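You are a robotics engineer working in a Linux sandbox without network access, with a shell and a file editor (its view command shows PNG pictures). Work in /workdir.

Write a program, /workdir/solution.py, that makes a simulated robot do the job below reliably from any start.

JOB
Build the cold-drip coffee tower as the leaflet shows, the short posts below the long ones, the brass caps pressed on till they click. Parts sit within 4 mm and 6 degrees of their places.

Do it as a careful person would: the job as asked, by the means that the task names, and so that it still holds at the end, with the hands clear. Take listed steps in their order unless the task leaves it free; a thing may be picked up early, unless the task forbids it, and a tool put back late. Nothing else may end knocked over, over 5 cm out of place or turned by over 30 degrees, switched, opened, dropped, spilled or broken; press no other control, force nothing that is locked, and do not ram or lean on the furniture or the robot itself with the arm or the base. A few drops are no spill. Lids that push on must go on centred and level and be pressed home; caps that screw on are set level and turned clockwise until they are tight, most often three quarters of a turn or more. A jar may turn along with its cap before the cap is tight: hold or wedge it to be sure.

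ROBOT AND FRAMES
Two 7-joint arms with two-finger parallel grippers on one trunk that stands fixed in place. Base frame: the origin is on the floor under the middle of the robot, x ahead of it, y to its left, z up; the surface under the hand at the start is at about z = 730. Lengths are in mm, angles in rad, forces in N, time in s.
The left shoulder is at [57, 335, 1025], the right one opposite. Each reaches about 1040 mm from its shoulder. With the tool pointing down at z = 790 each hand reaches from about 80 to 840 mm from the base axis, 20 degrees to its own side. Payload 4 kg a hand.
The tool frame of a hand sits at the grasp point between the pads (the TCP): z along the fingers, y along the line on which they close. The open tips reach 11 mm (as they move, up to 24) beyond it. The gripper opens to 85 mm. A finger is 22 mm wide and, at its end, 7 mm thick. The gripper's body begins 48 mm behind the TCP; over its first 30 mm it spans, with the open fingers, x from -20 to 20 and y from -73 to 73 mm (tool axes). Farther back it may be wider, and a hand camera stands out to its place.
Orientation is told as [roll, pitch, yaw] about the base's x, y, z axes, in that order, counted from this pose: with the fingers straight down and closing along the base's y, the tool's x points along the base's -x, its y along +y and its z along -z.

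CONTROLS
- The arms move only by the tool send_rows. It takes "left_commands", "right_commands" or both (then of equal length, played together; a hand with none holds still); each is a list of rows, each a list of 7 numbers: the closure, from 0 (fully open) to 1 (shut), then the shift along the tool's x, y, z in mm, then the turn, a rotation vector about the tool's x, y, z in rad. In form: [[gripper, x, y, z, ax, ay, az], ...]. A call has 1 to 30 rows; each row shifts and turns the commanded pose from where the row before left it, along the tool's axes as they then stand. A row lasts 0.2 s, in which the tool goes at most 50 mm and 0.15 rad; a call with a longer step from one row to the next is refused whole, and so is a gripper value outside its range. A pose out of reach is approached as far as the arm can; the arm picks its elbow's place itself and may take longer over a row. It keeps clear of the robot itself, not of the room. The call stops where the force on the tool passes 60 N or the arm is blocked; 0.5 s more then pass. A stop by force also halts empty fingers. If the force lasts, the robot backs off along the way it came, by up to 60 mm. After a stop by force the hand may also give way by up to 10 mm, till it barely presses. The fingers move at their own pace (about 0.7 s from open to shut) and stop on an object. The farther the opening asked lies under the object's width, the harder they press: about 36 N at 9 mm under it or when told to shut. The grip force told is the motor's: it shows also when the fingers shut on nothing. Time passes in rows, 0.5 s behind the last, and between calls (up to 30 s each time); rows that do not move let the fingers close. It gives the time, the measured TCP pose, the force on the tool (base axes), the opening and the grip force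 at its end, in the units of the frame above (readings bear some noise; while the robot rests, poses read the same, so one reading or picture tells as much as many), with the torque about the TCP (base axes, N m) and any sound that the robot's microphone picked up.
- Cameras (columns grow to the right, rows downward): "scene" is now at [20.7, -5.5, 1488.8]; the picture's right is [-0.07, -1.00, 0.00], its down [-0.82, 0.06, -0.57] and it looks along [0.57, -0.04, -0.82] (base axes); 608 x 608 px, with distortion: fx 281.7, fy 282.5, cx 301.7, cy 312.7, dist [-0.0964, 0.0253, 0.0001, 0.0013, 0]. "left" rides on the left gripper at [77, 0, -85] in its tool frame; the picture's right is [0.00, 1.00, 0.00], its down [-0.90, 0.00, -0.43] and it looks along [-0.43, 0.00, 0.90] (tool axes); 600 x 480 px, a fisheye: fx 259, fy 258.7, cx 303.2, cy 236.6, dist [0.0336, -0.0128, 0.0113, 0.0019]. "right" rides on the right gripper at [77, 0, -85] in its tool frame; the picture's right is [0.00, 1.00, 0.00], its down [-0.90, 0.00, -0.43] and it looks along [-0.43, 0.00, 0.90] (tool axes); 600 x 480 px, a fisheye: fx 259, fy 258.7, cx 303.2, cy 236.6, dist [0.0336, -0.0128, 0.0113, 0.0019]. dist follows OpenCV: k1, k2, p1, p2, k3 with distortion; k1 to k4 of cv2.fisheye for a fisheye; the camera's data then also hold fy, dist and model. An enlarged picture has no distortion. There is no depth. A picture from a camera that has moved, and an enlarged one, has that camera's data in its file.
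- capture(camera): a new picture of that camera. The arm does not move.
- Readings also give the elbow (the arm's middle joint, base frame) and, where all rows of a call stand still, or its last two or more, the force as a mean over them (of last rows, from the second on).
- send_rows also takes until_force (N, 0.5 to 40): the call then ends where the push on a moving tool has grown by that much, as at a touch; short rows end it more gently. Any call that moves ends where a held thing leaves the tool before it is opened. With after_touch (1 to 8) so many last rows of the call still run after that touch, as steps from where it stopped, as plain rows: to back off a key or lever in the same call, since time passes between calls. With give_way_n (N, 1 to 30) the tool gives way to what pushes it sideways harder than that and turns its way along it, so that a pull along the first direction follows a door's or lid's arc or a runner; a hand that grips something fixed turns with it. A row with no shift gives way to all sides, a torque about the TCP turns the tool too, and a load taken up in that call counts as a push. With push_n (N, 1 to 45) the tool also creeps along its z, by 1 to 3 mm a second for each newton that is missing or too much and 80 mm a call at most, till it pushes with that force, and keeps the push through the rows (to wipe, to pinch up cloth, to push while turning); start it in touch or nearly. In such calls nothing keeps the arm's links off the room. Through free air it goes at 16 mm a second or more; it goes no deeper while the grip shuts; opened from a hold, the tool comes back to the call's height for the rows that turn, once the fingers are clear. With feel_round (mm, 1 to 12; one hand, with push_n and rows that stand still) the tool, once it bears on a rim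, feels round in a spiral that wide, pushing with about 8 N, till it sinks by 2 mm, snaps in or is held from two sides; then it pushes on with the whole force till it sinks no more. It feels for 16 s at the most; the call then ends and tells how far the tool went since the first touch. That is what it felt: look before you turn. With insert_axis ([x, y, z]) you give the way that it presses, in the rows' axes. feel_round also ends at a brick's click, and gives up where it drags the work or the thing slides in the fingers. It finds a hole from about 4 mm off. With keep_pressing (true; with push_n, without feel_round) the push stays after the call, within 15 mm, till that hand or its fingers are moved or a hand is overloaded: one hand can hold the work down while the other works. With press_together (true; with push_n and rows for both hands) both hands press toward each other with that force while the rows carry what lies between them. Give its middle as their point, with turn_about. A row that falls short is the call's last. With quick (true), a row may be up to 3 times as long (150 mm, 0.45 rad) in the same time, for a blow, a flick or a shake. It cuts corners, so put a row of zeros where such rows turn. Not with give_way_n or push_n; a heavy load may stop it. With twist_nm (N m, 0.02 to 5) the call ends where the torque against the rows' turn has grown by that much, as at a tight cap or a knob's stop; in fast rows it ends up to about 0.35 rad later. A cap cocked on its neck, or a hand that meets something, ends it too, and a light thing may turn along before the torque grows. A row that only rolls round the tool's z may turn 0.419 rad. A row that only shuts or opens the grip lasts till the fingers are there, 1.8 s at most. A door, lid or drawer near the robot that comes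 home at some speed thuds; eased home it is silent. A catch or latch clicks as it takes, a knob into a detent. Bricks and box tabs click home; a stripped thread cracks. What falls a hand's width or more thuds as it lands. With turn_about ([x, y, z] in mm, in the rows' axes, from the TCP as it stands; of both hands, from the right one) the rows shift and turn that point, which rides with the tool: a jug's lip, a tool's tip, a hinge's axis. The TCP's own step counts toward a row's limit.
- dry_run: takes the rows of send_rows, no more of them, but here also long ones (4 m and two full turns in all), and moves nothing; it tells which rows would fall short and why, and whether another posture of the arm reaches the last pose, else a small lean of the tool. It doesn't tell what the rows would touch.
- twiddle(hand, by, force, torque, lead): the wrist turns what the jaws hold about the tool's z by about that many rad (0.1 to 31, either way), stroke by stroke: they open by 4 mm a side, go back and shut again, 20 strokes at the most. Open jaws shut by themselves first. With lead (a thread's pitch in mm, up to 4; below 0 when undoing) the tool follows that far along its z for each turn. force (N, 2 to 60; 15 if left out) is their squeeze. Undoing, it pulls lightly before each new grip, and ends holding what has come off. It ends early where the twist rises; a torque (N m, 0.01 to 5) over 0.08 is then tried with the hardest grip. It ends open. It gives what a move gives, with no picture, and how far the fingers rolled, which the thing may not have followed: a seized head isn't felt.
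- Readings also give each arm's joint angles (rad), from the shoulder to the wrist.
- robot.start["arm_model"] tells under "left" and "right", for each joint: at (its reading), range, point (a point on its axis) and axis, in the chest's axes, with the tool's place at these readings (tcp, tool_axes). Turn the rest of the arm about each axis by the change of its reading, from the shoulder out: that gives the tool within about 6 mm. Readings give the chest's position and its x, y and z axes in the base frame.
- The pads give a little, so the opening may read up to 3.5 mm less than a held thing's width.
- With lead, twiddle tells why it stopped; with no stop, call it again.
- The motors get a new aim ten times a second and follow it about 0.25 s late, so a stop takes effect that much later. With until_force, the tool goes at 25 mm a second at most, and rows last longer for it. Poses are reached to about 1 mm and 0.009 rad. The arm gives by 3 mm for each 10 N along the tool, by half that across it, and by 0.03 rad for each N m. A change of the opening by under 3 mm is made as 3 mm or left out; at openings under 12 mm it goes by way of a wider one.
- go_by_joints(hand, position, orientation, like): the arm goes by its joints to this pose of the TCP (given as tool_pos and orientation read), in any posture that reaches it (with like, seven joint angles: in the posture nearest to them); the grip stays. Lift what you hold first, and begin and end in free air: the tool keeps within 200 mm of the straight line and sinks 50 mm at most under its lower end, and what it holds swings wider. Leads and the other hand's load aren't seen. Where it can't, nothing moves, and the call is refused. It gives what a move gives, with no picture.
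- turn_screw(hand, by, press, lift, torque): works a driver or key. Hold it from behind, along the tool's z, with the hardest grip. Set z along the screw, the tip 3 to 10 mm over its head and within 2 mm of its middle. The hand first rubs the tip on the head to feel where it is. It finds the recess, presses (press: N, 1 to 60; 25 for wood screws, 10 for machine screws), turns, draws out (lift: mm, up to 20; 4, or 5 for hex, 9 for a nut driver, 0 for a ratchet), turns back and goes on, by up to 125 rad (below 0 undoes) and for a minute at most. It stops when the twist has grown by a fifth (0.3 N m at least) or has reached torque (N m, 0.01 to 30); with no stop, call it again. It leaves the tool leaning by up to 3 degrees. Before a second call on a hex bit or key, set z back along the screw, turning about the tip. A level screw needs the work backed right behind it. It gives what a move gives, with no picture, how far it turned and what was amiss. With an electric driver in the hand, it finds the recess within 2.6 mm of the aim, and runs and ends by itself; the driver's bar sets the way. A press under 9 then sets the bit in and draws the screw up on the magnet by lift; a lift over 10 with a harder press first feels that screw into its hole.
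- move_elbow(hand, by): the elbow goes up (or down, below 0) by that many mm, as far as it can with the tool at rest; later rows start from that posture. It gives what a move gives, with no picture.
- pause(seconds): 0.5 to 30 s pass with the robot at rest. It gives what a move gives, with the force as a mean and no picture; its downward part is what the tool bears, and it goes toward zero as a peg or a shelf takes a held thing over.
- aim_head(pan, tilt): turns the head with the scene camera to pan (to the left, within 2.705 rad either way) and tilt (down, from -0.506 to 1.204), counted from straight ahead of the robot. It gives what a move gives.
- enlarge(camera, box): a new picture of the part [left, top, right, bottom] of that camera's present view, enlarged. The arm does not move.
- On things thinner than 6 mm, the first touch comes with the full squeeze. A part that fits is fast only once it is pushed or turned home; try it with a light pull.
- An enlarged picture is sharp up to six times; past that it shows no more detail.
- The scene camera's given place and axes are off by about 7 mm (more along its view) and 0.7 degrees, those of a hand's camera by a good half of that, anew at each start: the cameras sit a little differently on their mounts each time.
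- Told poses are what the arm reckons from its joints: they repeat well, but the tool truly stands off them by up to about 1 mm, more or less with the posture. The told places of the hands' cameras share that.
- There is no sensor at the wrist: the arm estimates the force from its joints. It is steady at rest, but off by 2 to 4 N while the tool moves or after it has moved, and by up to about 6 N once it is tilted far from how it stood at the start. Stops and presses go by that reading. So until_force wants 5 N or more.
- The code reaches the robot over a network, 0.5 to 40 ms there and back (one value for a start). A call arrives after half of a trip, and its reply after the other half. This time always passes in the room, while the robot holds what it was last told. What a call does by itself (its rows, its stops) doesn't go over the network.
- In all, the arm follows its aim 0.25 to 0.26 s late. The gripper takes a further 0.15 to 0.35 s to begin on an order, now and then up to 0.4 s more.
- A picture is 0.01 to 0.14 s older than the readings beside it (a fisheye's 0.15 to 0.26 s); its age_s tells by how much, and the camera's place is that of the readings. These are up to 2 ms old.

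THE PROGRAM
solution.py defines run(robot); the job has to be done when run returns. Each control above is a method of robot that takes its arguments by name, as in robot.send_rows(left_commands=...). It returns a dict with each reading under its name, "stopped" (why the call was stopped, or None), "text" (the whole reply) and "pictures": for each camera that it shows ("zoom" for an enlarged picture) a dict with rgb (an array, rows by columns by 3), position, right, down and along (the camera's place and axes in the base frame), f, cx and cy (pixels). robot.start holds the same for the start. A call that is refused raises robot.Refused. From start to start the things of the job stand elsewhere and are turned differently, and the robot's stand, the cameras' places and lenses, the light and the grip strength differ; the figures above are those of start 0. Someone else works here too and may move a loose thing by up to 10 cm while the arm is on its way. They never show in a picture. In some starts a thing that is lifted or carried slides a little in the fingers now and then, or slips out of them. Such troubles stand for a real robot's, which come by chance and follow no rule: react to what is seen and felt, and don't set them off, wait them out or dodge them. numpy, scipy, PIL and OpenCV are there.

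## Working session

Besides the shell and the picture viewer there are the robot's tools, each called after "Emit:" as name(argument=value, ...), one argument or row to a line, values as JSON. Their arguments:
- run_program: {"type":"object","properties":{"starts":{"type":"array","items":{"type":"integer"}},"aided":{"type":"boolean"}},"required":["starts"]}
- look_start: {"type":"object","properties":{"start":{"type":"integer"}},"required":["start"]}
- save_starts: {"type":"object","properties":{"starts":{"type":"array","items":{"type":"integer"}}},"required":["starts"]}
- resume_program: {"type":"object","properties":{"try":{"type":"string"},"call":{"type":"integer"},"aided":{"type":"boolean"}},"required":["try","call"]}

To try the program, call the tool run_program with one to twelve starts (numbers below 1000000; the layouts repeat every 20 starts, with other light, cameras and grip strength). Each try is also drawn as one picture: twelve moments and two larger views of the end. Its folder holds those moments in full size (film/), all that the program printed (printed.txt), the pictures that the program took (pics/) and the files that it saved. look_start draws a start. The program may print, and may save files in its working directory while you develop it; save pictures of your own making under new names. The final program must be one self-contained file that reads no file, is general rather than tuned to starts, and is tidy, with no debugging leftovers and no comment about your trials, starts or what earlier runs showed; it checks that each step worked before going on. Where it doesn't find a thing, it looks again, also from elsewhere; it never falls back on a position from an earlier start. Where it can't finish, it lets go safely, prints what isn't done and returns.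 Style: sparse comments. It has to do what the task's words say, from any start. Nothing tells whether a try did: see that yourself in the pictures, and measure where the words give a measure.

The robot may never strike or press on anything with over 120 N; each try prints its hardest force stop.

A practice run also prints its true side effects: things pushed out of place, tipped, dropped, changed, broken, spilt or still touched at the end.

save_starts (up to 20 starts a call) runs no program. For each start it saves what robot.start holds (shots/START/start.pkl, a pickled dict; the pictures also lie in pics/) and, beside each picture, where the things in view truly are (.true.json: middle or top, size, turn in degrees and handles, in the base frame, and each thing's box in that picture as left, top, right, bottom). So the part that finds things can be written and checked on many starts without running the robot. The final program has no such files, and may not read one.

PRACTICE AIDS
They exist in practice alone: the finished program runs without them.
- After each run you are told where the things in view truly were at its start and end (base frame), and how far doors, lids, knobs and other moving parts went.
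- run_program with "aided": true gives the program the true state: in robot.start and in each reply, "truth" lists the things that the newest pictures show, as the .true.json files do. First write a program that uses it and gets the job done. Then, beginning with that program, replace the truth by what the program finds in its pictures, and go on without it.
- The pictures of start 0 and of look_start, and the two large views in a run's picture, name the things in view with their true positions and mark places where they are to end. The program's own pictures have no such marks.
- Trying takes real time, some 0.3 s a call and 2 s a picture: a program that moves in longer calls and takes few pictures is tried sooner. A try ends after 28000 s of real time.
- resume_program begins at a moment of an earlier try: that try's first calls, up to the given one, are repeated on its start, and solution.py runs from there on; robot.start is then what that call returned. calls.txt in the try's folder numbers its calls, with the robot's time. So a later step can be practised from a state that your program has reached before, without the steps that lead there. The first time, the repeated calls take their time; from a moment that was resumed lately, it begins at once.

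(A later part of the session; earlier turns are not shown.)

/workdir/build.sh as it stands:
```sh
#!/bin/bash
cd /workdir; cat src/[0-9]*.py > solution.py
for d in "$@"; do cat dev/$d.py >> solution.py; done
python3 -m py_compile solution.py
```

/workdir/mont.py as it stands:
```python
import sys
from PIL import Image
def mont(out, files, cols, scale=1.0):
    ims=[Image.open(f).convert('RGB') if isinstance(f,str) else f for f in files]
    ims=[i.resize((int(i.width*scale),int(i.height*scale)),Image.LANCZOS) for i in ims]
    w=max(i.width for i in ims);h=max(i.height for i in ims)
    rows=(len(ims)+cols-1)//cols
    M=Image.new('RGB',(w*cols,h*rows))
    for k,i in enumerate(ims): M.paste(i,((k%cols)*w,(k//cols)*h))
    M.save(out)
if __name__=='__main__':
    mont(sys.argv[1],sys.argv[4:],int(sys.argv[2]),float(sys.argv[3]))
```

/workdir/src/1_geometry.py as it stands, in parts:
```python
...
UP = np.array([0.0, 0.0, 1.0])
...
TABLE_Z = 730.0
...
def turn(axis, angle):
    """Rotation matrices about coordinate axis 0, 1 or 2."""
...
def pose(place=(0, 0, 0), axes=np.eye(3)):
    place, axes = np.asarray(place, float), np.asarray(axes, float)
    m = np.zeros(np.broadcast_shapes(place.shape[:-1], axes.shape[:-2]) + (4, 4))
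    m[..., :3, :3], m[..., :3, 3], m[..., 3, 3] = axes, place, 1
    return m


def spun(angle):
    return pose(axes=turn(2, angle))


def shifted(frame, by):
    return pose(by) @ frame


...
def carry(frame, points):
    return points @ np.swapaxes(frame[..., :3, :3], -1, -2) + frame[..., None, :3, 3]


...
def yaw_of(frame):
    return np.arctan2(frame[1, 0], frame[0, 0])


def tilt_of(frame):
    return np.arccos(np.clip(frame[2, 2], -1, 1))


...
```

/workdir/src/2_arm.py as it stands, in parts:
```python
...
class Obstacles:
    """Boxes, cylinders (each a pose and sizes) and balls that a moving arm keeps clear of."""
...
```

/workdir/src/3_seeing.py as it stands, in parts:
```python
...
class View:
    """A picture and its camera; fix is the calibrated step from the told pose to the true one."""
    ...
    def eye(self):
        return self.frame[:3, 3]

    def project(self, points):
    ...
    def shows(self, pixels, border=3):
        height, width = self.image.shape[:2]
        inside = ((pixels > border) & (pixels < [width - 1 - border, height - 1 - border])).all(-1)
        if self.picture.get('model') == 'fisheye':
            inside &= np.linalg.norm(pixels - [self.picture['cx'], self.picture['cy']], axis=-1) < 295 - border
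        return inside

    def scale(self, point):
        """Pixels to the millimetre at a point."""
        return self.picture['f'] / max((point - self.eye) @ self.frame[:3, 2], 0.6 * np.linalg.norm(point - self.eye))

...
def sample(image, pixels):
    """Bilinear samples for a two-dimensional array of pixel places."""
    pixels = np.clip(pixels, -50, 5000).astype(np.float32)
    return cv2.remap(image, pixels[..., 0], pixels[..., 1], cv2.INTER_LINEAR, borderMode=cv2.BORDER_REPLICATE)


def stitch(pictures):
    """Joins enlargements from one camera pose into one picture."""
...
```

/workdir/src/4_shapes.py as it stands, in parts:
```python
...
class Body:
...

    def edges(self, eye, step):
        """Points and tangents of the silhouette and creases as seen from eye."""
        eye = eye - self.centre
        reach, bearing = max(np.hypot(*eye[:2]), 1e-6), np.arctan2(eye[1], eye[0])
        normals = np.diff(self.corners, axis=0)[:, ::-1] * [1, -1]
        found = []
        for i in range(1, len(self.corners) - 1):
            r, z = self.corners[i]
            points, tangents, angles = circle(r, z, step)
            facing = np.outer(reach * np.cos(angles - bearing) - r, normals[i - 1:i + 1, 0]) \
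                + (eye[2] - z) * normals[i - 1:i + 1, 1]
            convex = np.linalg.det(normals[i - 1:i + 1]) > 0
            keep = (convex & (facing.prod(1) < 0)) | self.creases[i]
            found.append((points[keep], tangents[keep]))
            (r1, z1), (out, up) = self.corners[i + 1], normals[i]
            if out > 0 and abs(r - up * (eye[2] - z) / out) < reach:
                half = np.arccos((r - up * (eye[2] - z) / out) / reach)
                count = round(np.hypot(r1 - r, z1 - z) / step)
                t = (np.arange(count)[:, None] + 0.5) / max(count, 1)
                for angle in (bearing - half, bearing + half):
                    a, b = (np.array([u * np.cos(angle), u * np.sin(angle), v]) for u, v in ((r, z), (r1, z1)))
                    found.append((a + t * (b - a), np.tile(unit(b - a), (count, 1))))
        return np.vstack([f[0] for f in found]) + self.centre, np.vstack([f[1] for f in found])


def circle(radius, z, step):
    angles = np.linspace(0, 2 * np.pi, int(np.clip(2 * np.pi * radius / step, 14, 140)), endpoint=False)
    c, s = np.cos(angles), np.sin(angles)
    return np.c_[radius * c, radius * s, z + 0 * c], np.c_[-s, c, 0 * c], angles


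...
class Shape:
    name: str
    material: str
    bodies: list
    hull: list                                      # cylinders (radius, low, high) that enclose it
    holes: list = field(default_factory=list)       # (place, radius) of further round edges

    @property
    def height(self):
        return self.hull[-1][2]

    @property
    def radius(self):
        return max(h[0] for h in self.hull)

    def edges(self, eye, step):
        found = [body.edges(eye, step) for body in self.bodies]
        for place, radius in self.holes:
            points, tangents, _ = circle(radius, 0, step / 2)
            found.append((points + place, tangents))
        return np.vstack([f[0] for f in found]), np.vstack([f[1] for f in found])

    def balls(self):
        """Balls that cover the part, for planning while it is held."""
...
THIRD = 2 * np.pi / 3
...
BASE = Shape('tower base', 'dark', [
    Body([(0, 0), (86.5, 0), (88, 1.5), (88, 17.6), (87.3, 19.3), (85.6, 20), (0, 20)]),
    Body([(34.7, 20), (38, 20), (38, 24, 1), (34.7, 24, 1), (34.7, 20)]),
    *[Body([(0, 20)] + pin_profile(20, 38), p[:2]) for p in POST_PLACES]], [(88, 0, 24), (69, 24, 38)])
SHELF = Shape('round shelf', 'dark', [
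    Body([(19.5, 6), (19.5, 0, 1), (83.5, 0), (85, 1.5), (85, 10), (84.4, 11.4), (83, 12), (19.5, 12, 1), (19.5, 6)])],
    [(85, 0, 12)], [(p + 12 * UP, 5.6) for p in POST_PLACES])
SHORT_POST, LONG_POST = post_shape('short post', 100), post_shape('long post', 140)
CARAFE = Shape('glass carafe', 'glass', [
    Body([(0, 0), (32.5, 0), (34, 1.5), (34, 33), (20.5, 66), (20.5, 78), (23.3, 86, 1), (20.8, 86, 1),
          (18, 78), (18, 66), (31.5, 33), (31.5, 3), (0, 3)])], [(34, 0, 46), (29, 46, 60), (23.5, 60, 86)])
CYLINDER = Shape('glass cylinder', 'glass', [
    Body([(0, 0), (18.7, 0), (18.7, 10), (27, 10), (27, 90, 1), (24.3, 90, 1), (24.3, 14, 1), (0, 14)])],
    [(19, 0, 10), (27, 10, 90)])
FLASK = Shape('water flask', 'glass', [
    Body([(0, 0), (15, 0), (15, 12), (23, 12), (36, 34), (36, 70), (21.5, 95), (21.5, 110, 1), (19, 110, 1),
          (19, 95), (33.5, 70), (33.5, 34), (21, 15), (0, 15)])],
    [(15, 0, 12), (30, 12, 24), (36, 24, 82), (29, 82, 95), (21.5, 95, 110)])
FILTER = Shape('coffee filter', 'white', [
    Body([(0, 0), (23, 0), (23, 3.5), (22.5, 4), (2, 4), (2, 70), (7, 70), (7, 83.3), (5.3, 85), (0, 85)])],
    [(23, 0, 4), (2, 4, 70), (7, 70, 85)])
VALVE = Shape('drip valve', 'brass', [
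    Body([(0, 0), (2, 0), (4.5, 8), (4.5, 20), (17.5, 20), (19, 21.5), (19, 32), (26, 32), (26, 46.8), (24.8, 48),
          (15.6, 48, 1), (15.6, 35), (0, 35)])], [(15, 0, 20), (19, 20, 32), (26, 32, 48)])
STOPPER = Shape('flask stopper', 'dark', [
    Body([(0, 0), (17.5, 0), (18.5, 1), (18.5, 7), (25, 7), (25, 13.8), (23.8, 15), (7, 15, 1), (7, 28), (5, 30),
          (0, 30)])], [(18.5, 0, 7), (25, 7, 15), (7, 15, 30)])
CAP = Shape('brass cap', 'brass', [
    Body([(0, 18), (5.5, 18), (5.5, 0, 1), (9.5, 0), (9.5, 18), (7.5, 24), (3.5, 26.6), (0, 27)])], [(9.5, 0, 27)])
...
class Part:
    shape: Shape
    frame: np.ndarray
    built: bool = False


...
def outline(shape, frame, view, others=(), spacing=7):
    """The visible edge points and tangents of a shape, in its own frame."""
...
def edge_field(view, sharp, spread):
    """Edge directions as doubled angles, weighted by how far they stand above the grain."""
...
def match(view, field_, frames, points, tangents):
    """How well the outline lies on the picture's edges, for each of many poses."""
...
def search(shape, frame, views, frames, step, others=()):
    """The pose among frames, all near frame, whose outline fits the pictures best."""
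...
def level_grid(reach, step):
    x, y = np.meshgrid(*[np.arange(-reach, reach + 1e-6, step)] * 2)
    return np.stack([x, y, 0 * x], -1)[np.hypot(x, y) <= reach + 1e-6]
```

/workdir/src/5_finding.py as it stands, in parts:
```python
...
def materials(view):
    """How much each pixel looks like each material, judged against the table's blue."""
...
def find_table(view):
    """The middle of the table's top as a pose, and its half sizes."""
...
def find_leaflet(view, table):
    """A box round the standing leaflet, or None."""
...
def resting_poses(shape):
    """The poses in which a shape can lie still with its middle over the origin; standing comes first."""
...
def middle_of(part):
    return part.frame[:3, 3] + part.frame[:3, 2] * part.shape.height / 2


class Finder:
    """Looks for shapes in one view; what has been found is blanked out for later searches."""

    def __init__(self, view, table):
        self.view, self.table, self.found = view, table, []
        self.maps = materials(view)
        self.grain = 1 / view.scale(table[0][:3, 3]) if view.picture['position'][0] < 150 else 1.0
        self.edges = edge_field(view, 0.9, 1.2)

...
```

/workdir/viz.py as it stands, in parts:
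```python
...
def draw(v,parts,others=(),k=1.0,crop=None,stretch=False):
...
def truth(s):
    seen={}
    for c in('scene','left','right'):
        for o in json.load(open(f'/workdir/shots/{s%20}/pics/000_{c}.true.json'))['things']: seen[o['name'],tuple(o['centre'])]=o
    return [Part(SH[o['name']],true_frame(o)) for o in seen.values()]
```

View /workdir/my/a.png

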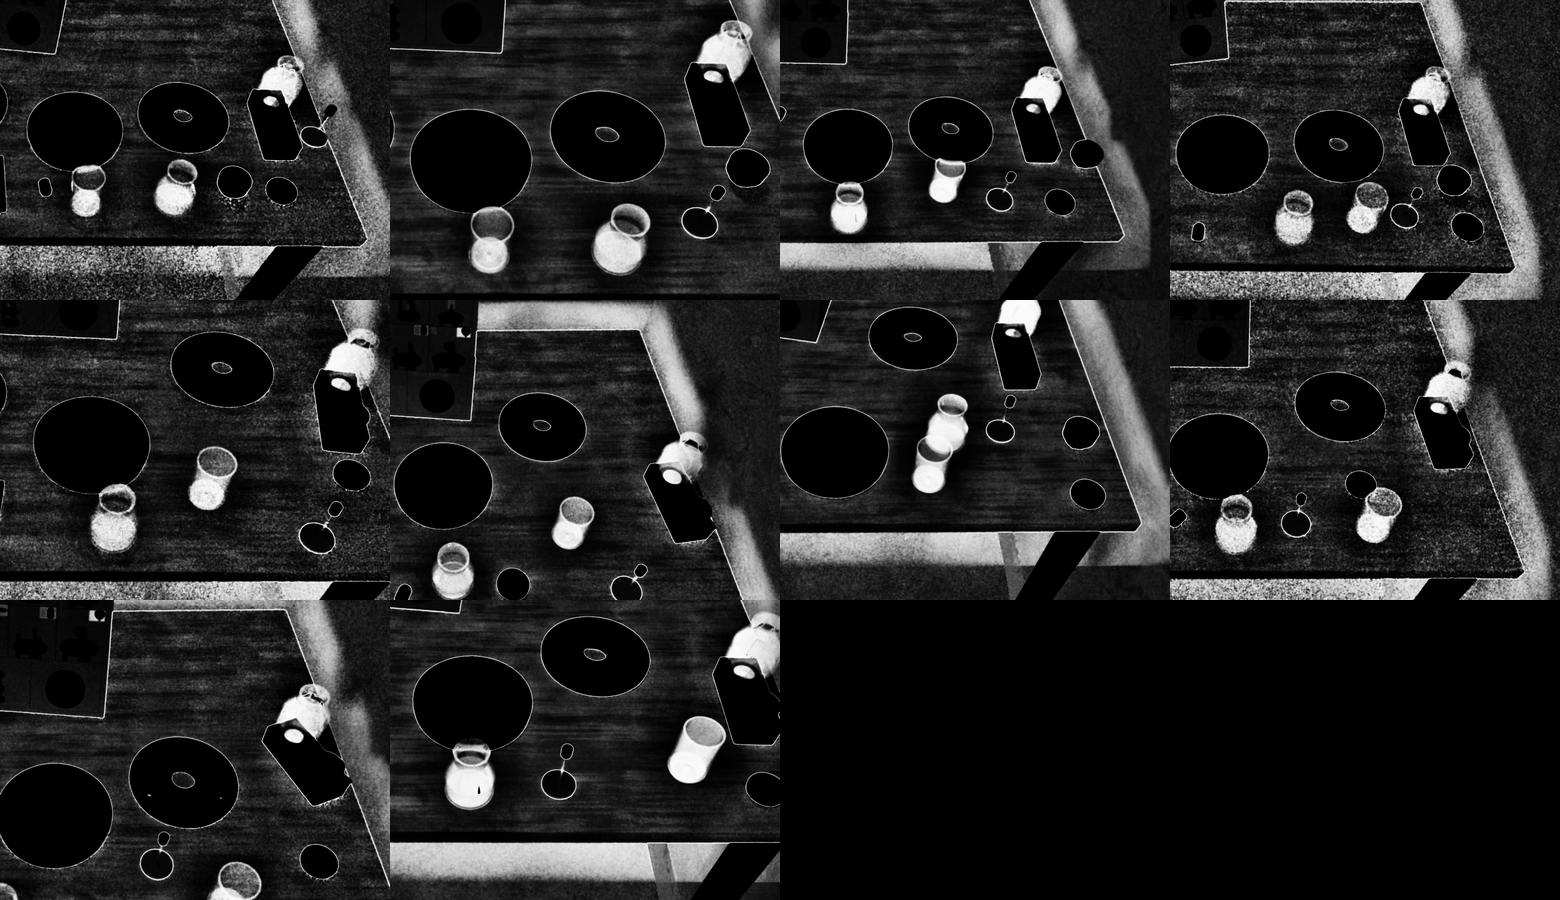

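```bash
cd /workdir; python3 - <<'E'
s=open('src/5_finding.py').read()
s=s[:s.index('class Finder')]
s+='''RACK_SLOTS = [(shape, np.array([x, y, 14.0])) for shape, x in ((LONG_POST, 30), (SHORT_POST, -30)) for y in (-60, 0, 60)]
RACK_HALF, BLOCK_HALF = np.array([55, 85, 32.0]), np.array([70, 32, 38.0])
BLOCK_HOLE, FLASK_RISE, VALVE_RISE = 37.0, 26.0, 6.0
FULL_TURN = np.arange(0, 2 * np.pi, np.pi / 10)


class Finder:
    """Looks for shapes in one view; what has been found is blanked out for later searches."""
    STEP = 2.5

    def __init__(self, view, table):
        self.view, self.found = view, []
        self.maps, self.edges = materials(view), edge_field(view, 0.9, 1.2)
        x, y = (np.arange(-half, half, self.STEP) for half in table[1])
        self.grid = np.stack(np.meshgrid(x, y, 0, indexing='ij'), -1)[:, :, 0]
        self.table = table[0]
        self.places = carry(self.table, self.grid.reshape(-1, 3))

    def claim(self, part):
        self.found.append(part)
        for radius, low, high in part.shape.hull:
            rims = np.vstack([circle(radius + 1, z, 8)[0] for z in (low, high)])
            shadow = cv2.convexHull(np.int32(np.clip(self.view.project(carry(part.frame, rims)), -5000, 5000)))
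            for name, image in self.maps.items():
                if (name == 'glass') == (part.shape.material == 'glass'):
                    cv2.fillConvexPoly(image, shadow, 0)

    def read(self, image, points):
        pixels = self.view.project(points.reshape(-1, 3))
        values = [sample(image, some[None])[0] for some in np.array_split(pixels, len(pixels) // 30000 + 1)]
        return (np.concatenate(values) * self.view.shows(pixels)).reshape(points.shape[:-1])

    def nearby(self, material, points, reach):
        """The share of a material round each point."""
        size = 2 * int(reach * self.view.scale(points.mean(0))) + 1
        return self.read(cv2.blur(self.maps[material], (size, size)), points)

    def scores(self, shape, rest, places):
        """Fit of colour and outline for a shape that rests so at each of the places."""
        scores, probes = np.zeros(len(places)), carry(rest, shape.balls()[:, :3])
        some = np.flatnonzero(self.nearby(shape.material, places + probes.mean(0), shape.radius) > 0.08)
        for other in self.found:
            if tilt_of(other.frame) < 0.1:
                room = other.shape.radius + min(shape.radius, 23) - 5
                some = some[np.linalg.norm(places[some, :2] - other.frame[:2, 3], axis=1) > room]
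        if not len(some):
            return scores
        colour = self.read(self.maps[shape.material], places[some, None] + probes[::1 + len(probes) // 50]).mean(1)
        some, colour = some[colour > 0.25], colour[colour > 0.25]
        tiles = np.round(places[some, :2] / 70) @ [1, 1000]
        for tile in np.unique(tiles):
            frames, tint = shifted(rest, places[some[tiles == tile]]), colour[tiles == tile]
            points, tangents = outline(shape, frames[tint.argmax()], self.view, spacing=10)
            if len(points) >= 8:
                scores[some[tiles == tile]] = match(self.view, self.edges, frames, points, tangents) * np.sqrt(tint)
        return scores

    def best(self, shape, rests, places):
        """The best score and pose among all these resting poses and places."""
        found = [(0.0, None)]
        for rest in rests if len(places) else ():
            scores = self.scores(shape, rest, places)
            found.append((scores.max(), shifted(rest, places[scores.argmax()])))
        return max(found, key=lambda f: f[0])

    def rack(self, slots):
        """The best score and pose of the rack, going by the posts in these slots."""
        maps = {shape: np.float32(self.scores(shape, pose(slot * UP), self.places)).reshape(self.grid.shape[:2])
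                for shape, slot in dict(slots).items()}
        found = []
        for yaw in np.arange(0, 2 * np.pi, 0.03):
            total = sum(cv2.warpAffine(maps[shape], np.c_[np.eye(2), -(turn(2, yaw) @ slot)[1::-1] / self.STEP],
                                       self.grid.shape[1::-1]) for shape, slot in slots)
            found.append((total.max() / len(slots), self.table @ pose(self.grid.reshape(-1, 3)[total.argmax()], turn(2, yaw))))
        return max(found, key=lambda f: f[0])

    def block(self, flask):
        """The pose of the block that the flask stands in; the flask is at its +x end."""
        frames = pose([*flask.frame[:2, 3], TABLE_Z], turn(2, np.arange(0, 2 * np.pi, 0.03))) @ pose([-BLOCK_HOLE, 0, 0])
        top = np.array([(x, y, BLOCK_HALF[2]) for x in range(-66, 20, 6) for y in (-26, 26)])
        wood = self.read(self.maps['pale'] + self.maps['brass'], carry(frames, top)).mean(1)
        fit = wood - 0.3 * self.read(self.maps['pale'], carry(frames, top * [1, 1.4, 1])).mean(1)
        return frames[np.convolve(np.tile(fit, 3), np.ones(7), 'same')[len(fit):2 * len(fit)].argmax()]


class Room:
    """What is known of the table and the things on it."""
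    ORDER = [BASE, SHELF, SHELF, VALVE, FILTER, STOPPER, FLASK, CYLINDER, CARAFE, CAP, CAP, CAP]

    def __init__(self):
        self.table = self.leaflet = self.rack = self.block = None
        self.posts = [Part(shape, None) for shape, _ in RACK_SLOTS]
        self.parts = self.posts + [Part(shape, None) for shape in self.ORDER]
        self.base = self.parts[len(self.posts)]

    def standing(self, *but):
        return [p for p in self.parts if p.frame is not None and not p.held and p not in but]

    def furnish(self, view):
        self.table = find_table(view)
        self.leaflet = find_leaflet(view, self.table)

    def obstacles(self, *but, arms=np.zeros((0, 4)), top=True):
        frame, (deep, wide) = self.table
        boxes = [(frame @ pose([0, -wide - 508, 0]), [2000, 500, 2000]), (frame @ pose([deep + 500, 0, 0]), [500, 2000, 2000]),
                 (frame @ pose([0, wide + 520, -300]), [deep, 500, 330]), (pose([-20, 0, 900]), [130, 190, 700])]
        boxes += [(frame @ pose([0, 0, -50]), [deep, wide, 50])] if top else []
        boxes += [box for box in (self.leaflet, (self.rack, RACK_HALF), (self.block, BLOCK_HALF)) if box and box[0] is not None]
        return Obstacles(boxes, [(p.frame, *c) for p in self.standing(*but) for c in p.shape.hull], arms)

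    def take_stock(self, view):
        """Confirms the parts at their places in a wide view and searches for those that are not there."""
        finder, lost = Finder(view, self.table), []
        for part in self.parts:
            if part.built or (part.frame is not None and not part.held and self.is_there(finder, part)):
                part.seen = True
                finder.claim(part)
            elif not part.held:
                lost.append(part)
        racked = [(p, slot) for p, slot in zip(self.posts, RACK_SLOTS) if not p.taken]
        if racked and all(p in lost for p, _ in racked):
            score, frame = finder.rack([slot for _, slot in racked])
            if score > 0.3:
                self.rack = frame
                for part, (_, slot) in racked:
                    part.frame, part.seen = frame @ pose(slot), True
                    lost.remove(part)
                    finder.claim(part)
        for lying in (False, True):
            for part in lost[:]:
                part.seen = self.search_for(finder, part, lying)
                if part.seen:
                    lost.remove(part)

    @staticmethod
    def is_there(finder, part):
        middle = middle_of(part) * [1, 1, 0]
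        return finder.best(part.shape, [shifted(part.frame, -middle)], middle + level_grid(7.5, 2.5))[0] > 0.8 * part.shape.telling

    def search_for(self, finder, part, lying):
        shape, places = part.shape, finder.places
        rests = resting_poses(shape)
        if (shape is CAP) != lying:
            rests = [spun(yaw) @ rest for rest in rests[1:] for yaw in (FULL_TURN if rest[2, 2] > -0.99 else [0])]
        elif shape is FLASK and not part.taken:
            rests, places = [pose(UP * FLASK_RISE)], places[finder.nearby('pale', places + UP * BLOCK_HALF[2], 40) > 0.15]
        else:
            rests = rests[:1]
        if lying and not part.taken and part.frame is None:
            return False
        score, frame = finder.best(shape, rests, places)
        if score < shape.telling:
            return False
        if shape in (BASE, SHELF):
            trials = shifted(frame, level_grid(3, 1.5))[:, None] @ spun(np.arange(0, THIRD, 0.04))
            frame = search(shape, frame, [finder.view], trials.reshape(-1, 4, 4), 1.5, finder.found)
        part.frame = frame
        if shape is FLASK and not part.taken:
            self.block = finder.block(part)
        finder.claim(part)
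        return True
'''
open('src/5_finding.py','w').write(s)
s=open('src/4_shapes.py').read()
s=s.replace("""    built: bool = False
""","""    seen: bool = False      # found in the latest search
    taken: bool = False     # has been in a hand
    held: bool = False
    built: bool = False
""")
s=s.replace('''    def edges(self, eye, step):
        found = [body''','''    @property
    def telling(self):
        """The search score above which a find is believed."""
        return {'glass': 0.18, 'brass': 0.45, 'white': 0.37, 'pale': 0.35}.get(self.material, 0.28 + 0.14 * (self.radius < 50))

    def edges(self, eye, step):
        found = [body''')
open('src/4_shapes.py','w').write(s)
E
./build.sh; cat > t4.py <<'E'
from viz import *
import time,sys
ims=[]
for s in range(10):
    log=pickle.load(open(f'runs/007_start{s}/log.pkl','rb'))
    R=Room();R.furnish(View(log[0],np.zeros(6)));t=time.time()
    v=View(stitch(log[1:]),np.zeros(6));R.take_stock(v);tr=truth(s);t1=time.time()-t
    b=[p for p in tr if p.shape is BASE][0];off=b.frame[:3,3]-R.base.frame[:3,3]
    out=[]
    for p in tr:
        c=[q for q in R.standing() if q.shape is p.shape]
        if not c: out.append(p.shape.name+' missing');continue
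        q=min(c,key=lambda q:np.linalg.norm(middle_of(q)+off-middle_of(p)));d=np.linalg.norm(middle_of(q)+off-middle_of(p))
        dy=(np.degrees(yaw_of(q.frame)-yaw_of(p.frame))+60)%120-60 if p.shape in(BASE,SHELF) else np.degrees(np.arccos(np.clip(p.frame[:3,2]@q.frame[:3,2],-1,1)))
        if d>12 or abs(dy)>4: out.append('%s d%d a%d'%(p.shape.name,d,dy))
    fr=[p.frame for p in R.parts];t=time.time();R.take_stock(v)
    print(s,len(R.standing()),out,'again',[p.shape.name for p,f in zip(R.parts,fr) if p.frame is not f or not p.seen],round(t1),round(time.time()-t))
    im=np.array(draw(v,R.standing(),stretch=True))
    for F,h,z in((R.block,BLOCK_HALF,38),(R.rack,RACK_HALF,14)):
        cv2.polylines(im,[v.project(carry(F,np.array([[1,1,1],[1,-1,1],[-1,-1,1],[-1,1,1]])*[*h[:2],z])).astype(np.int32)],True,(255,255,0),2)
    ims.append(Image.fromarray(im).crop((0,150,1676,900)))
mont('my/a.png',[ims[i] for i in(0,4,5,6,7,8)],2,.55)
E
time python3 t4.py
```

```text
0 18 ['brass cap d3 a10'] again [] 9 1
1 17 ['round shelf d2 a30', 'flask stopper missing', 'brass cap d1 a4'] again ['flask stopper'] 9 1
2 18 [] again [] 9 0
3 18 ['brass cap d2 a11'] again [] 9 1
4 18 ['brass cap d9 a179'] again [] 8 1
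5 18 ['brass cap d6 a7'] again [] 10 0
6 18 ['brass cap d6 a179'] again [] 8 1
7 18 ['brass cap d1 a179'] again [] 9 1
8 18 ['brass cap d14 a5'] again [] 8 0
9 18 [] again [] 8 1
real	1m36.669s
user	1m40.228s
sys	0m6.591s
```

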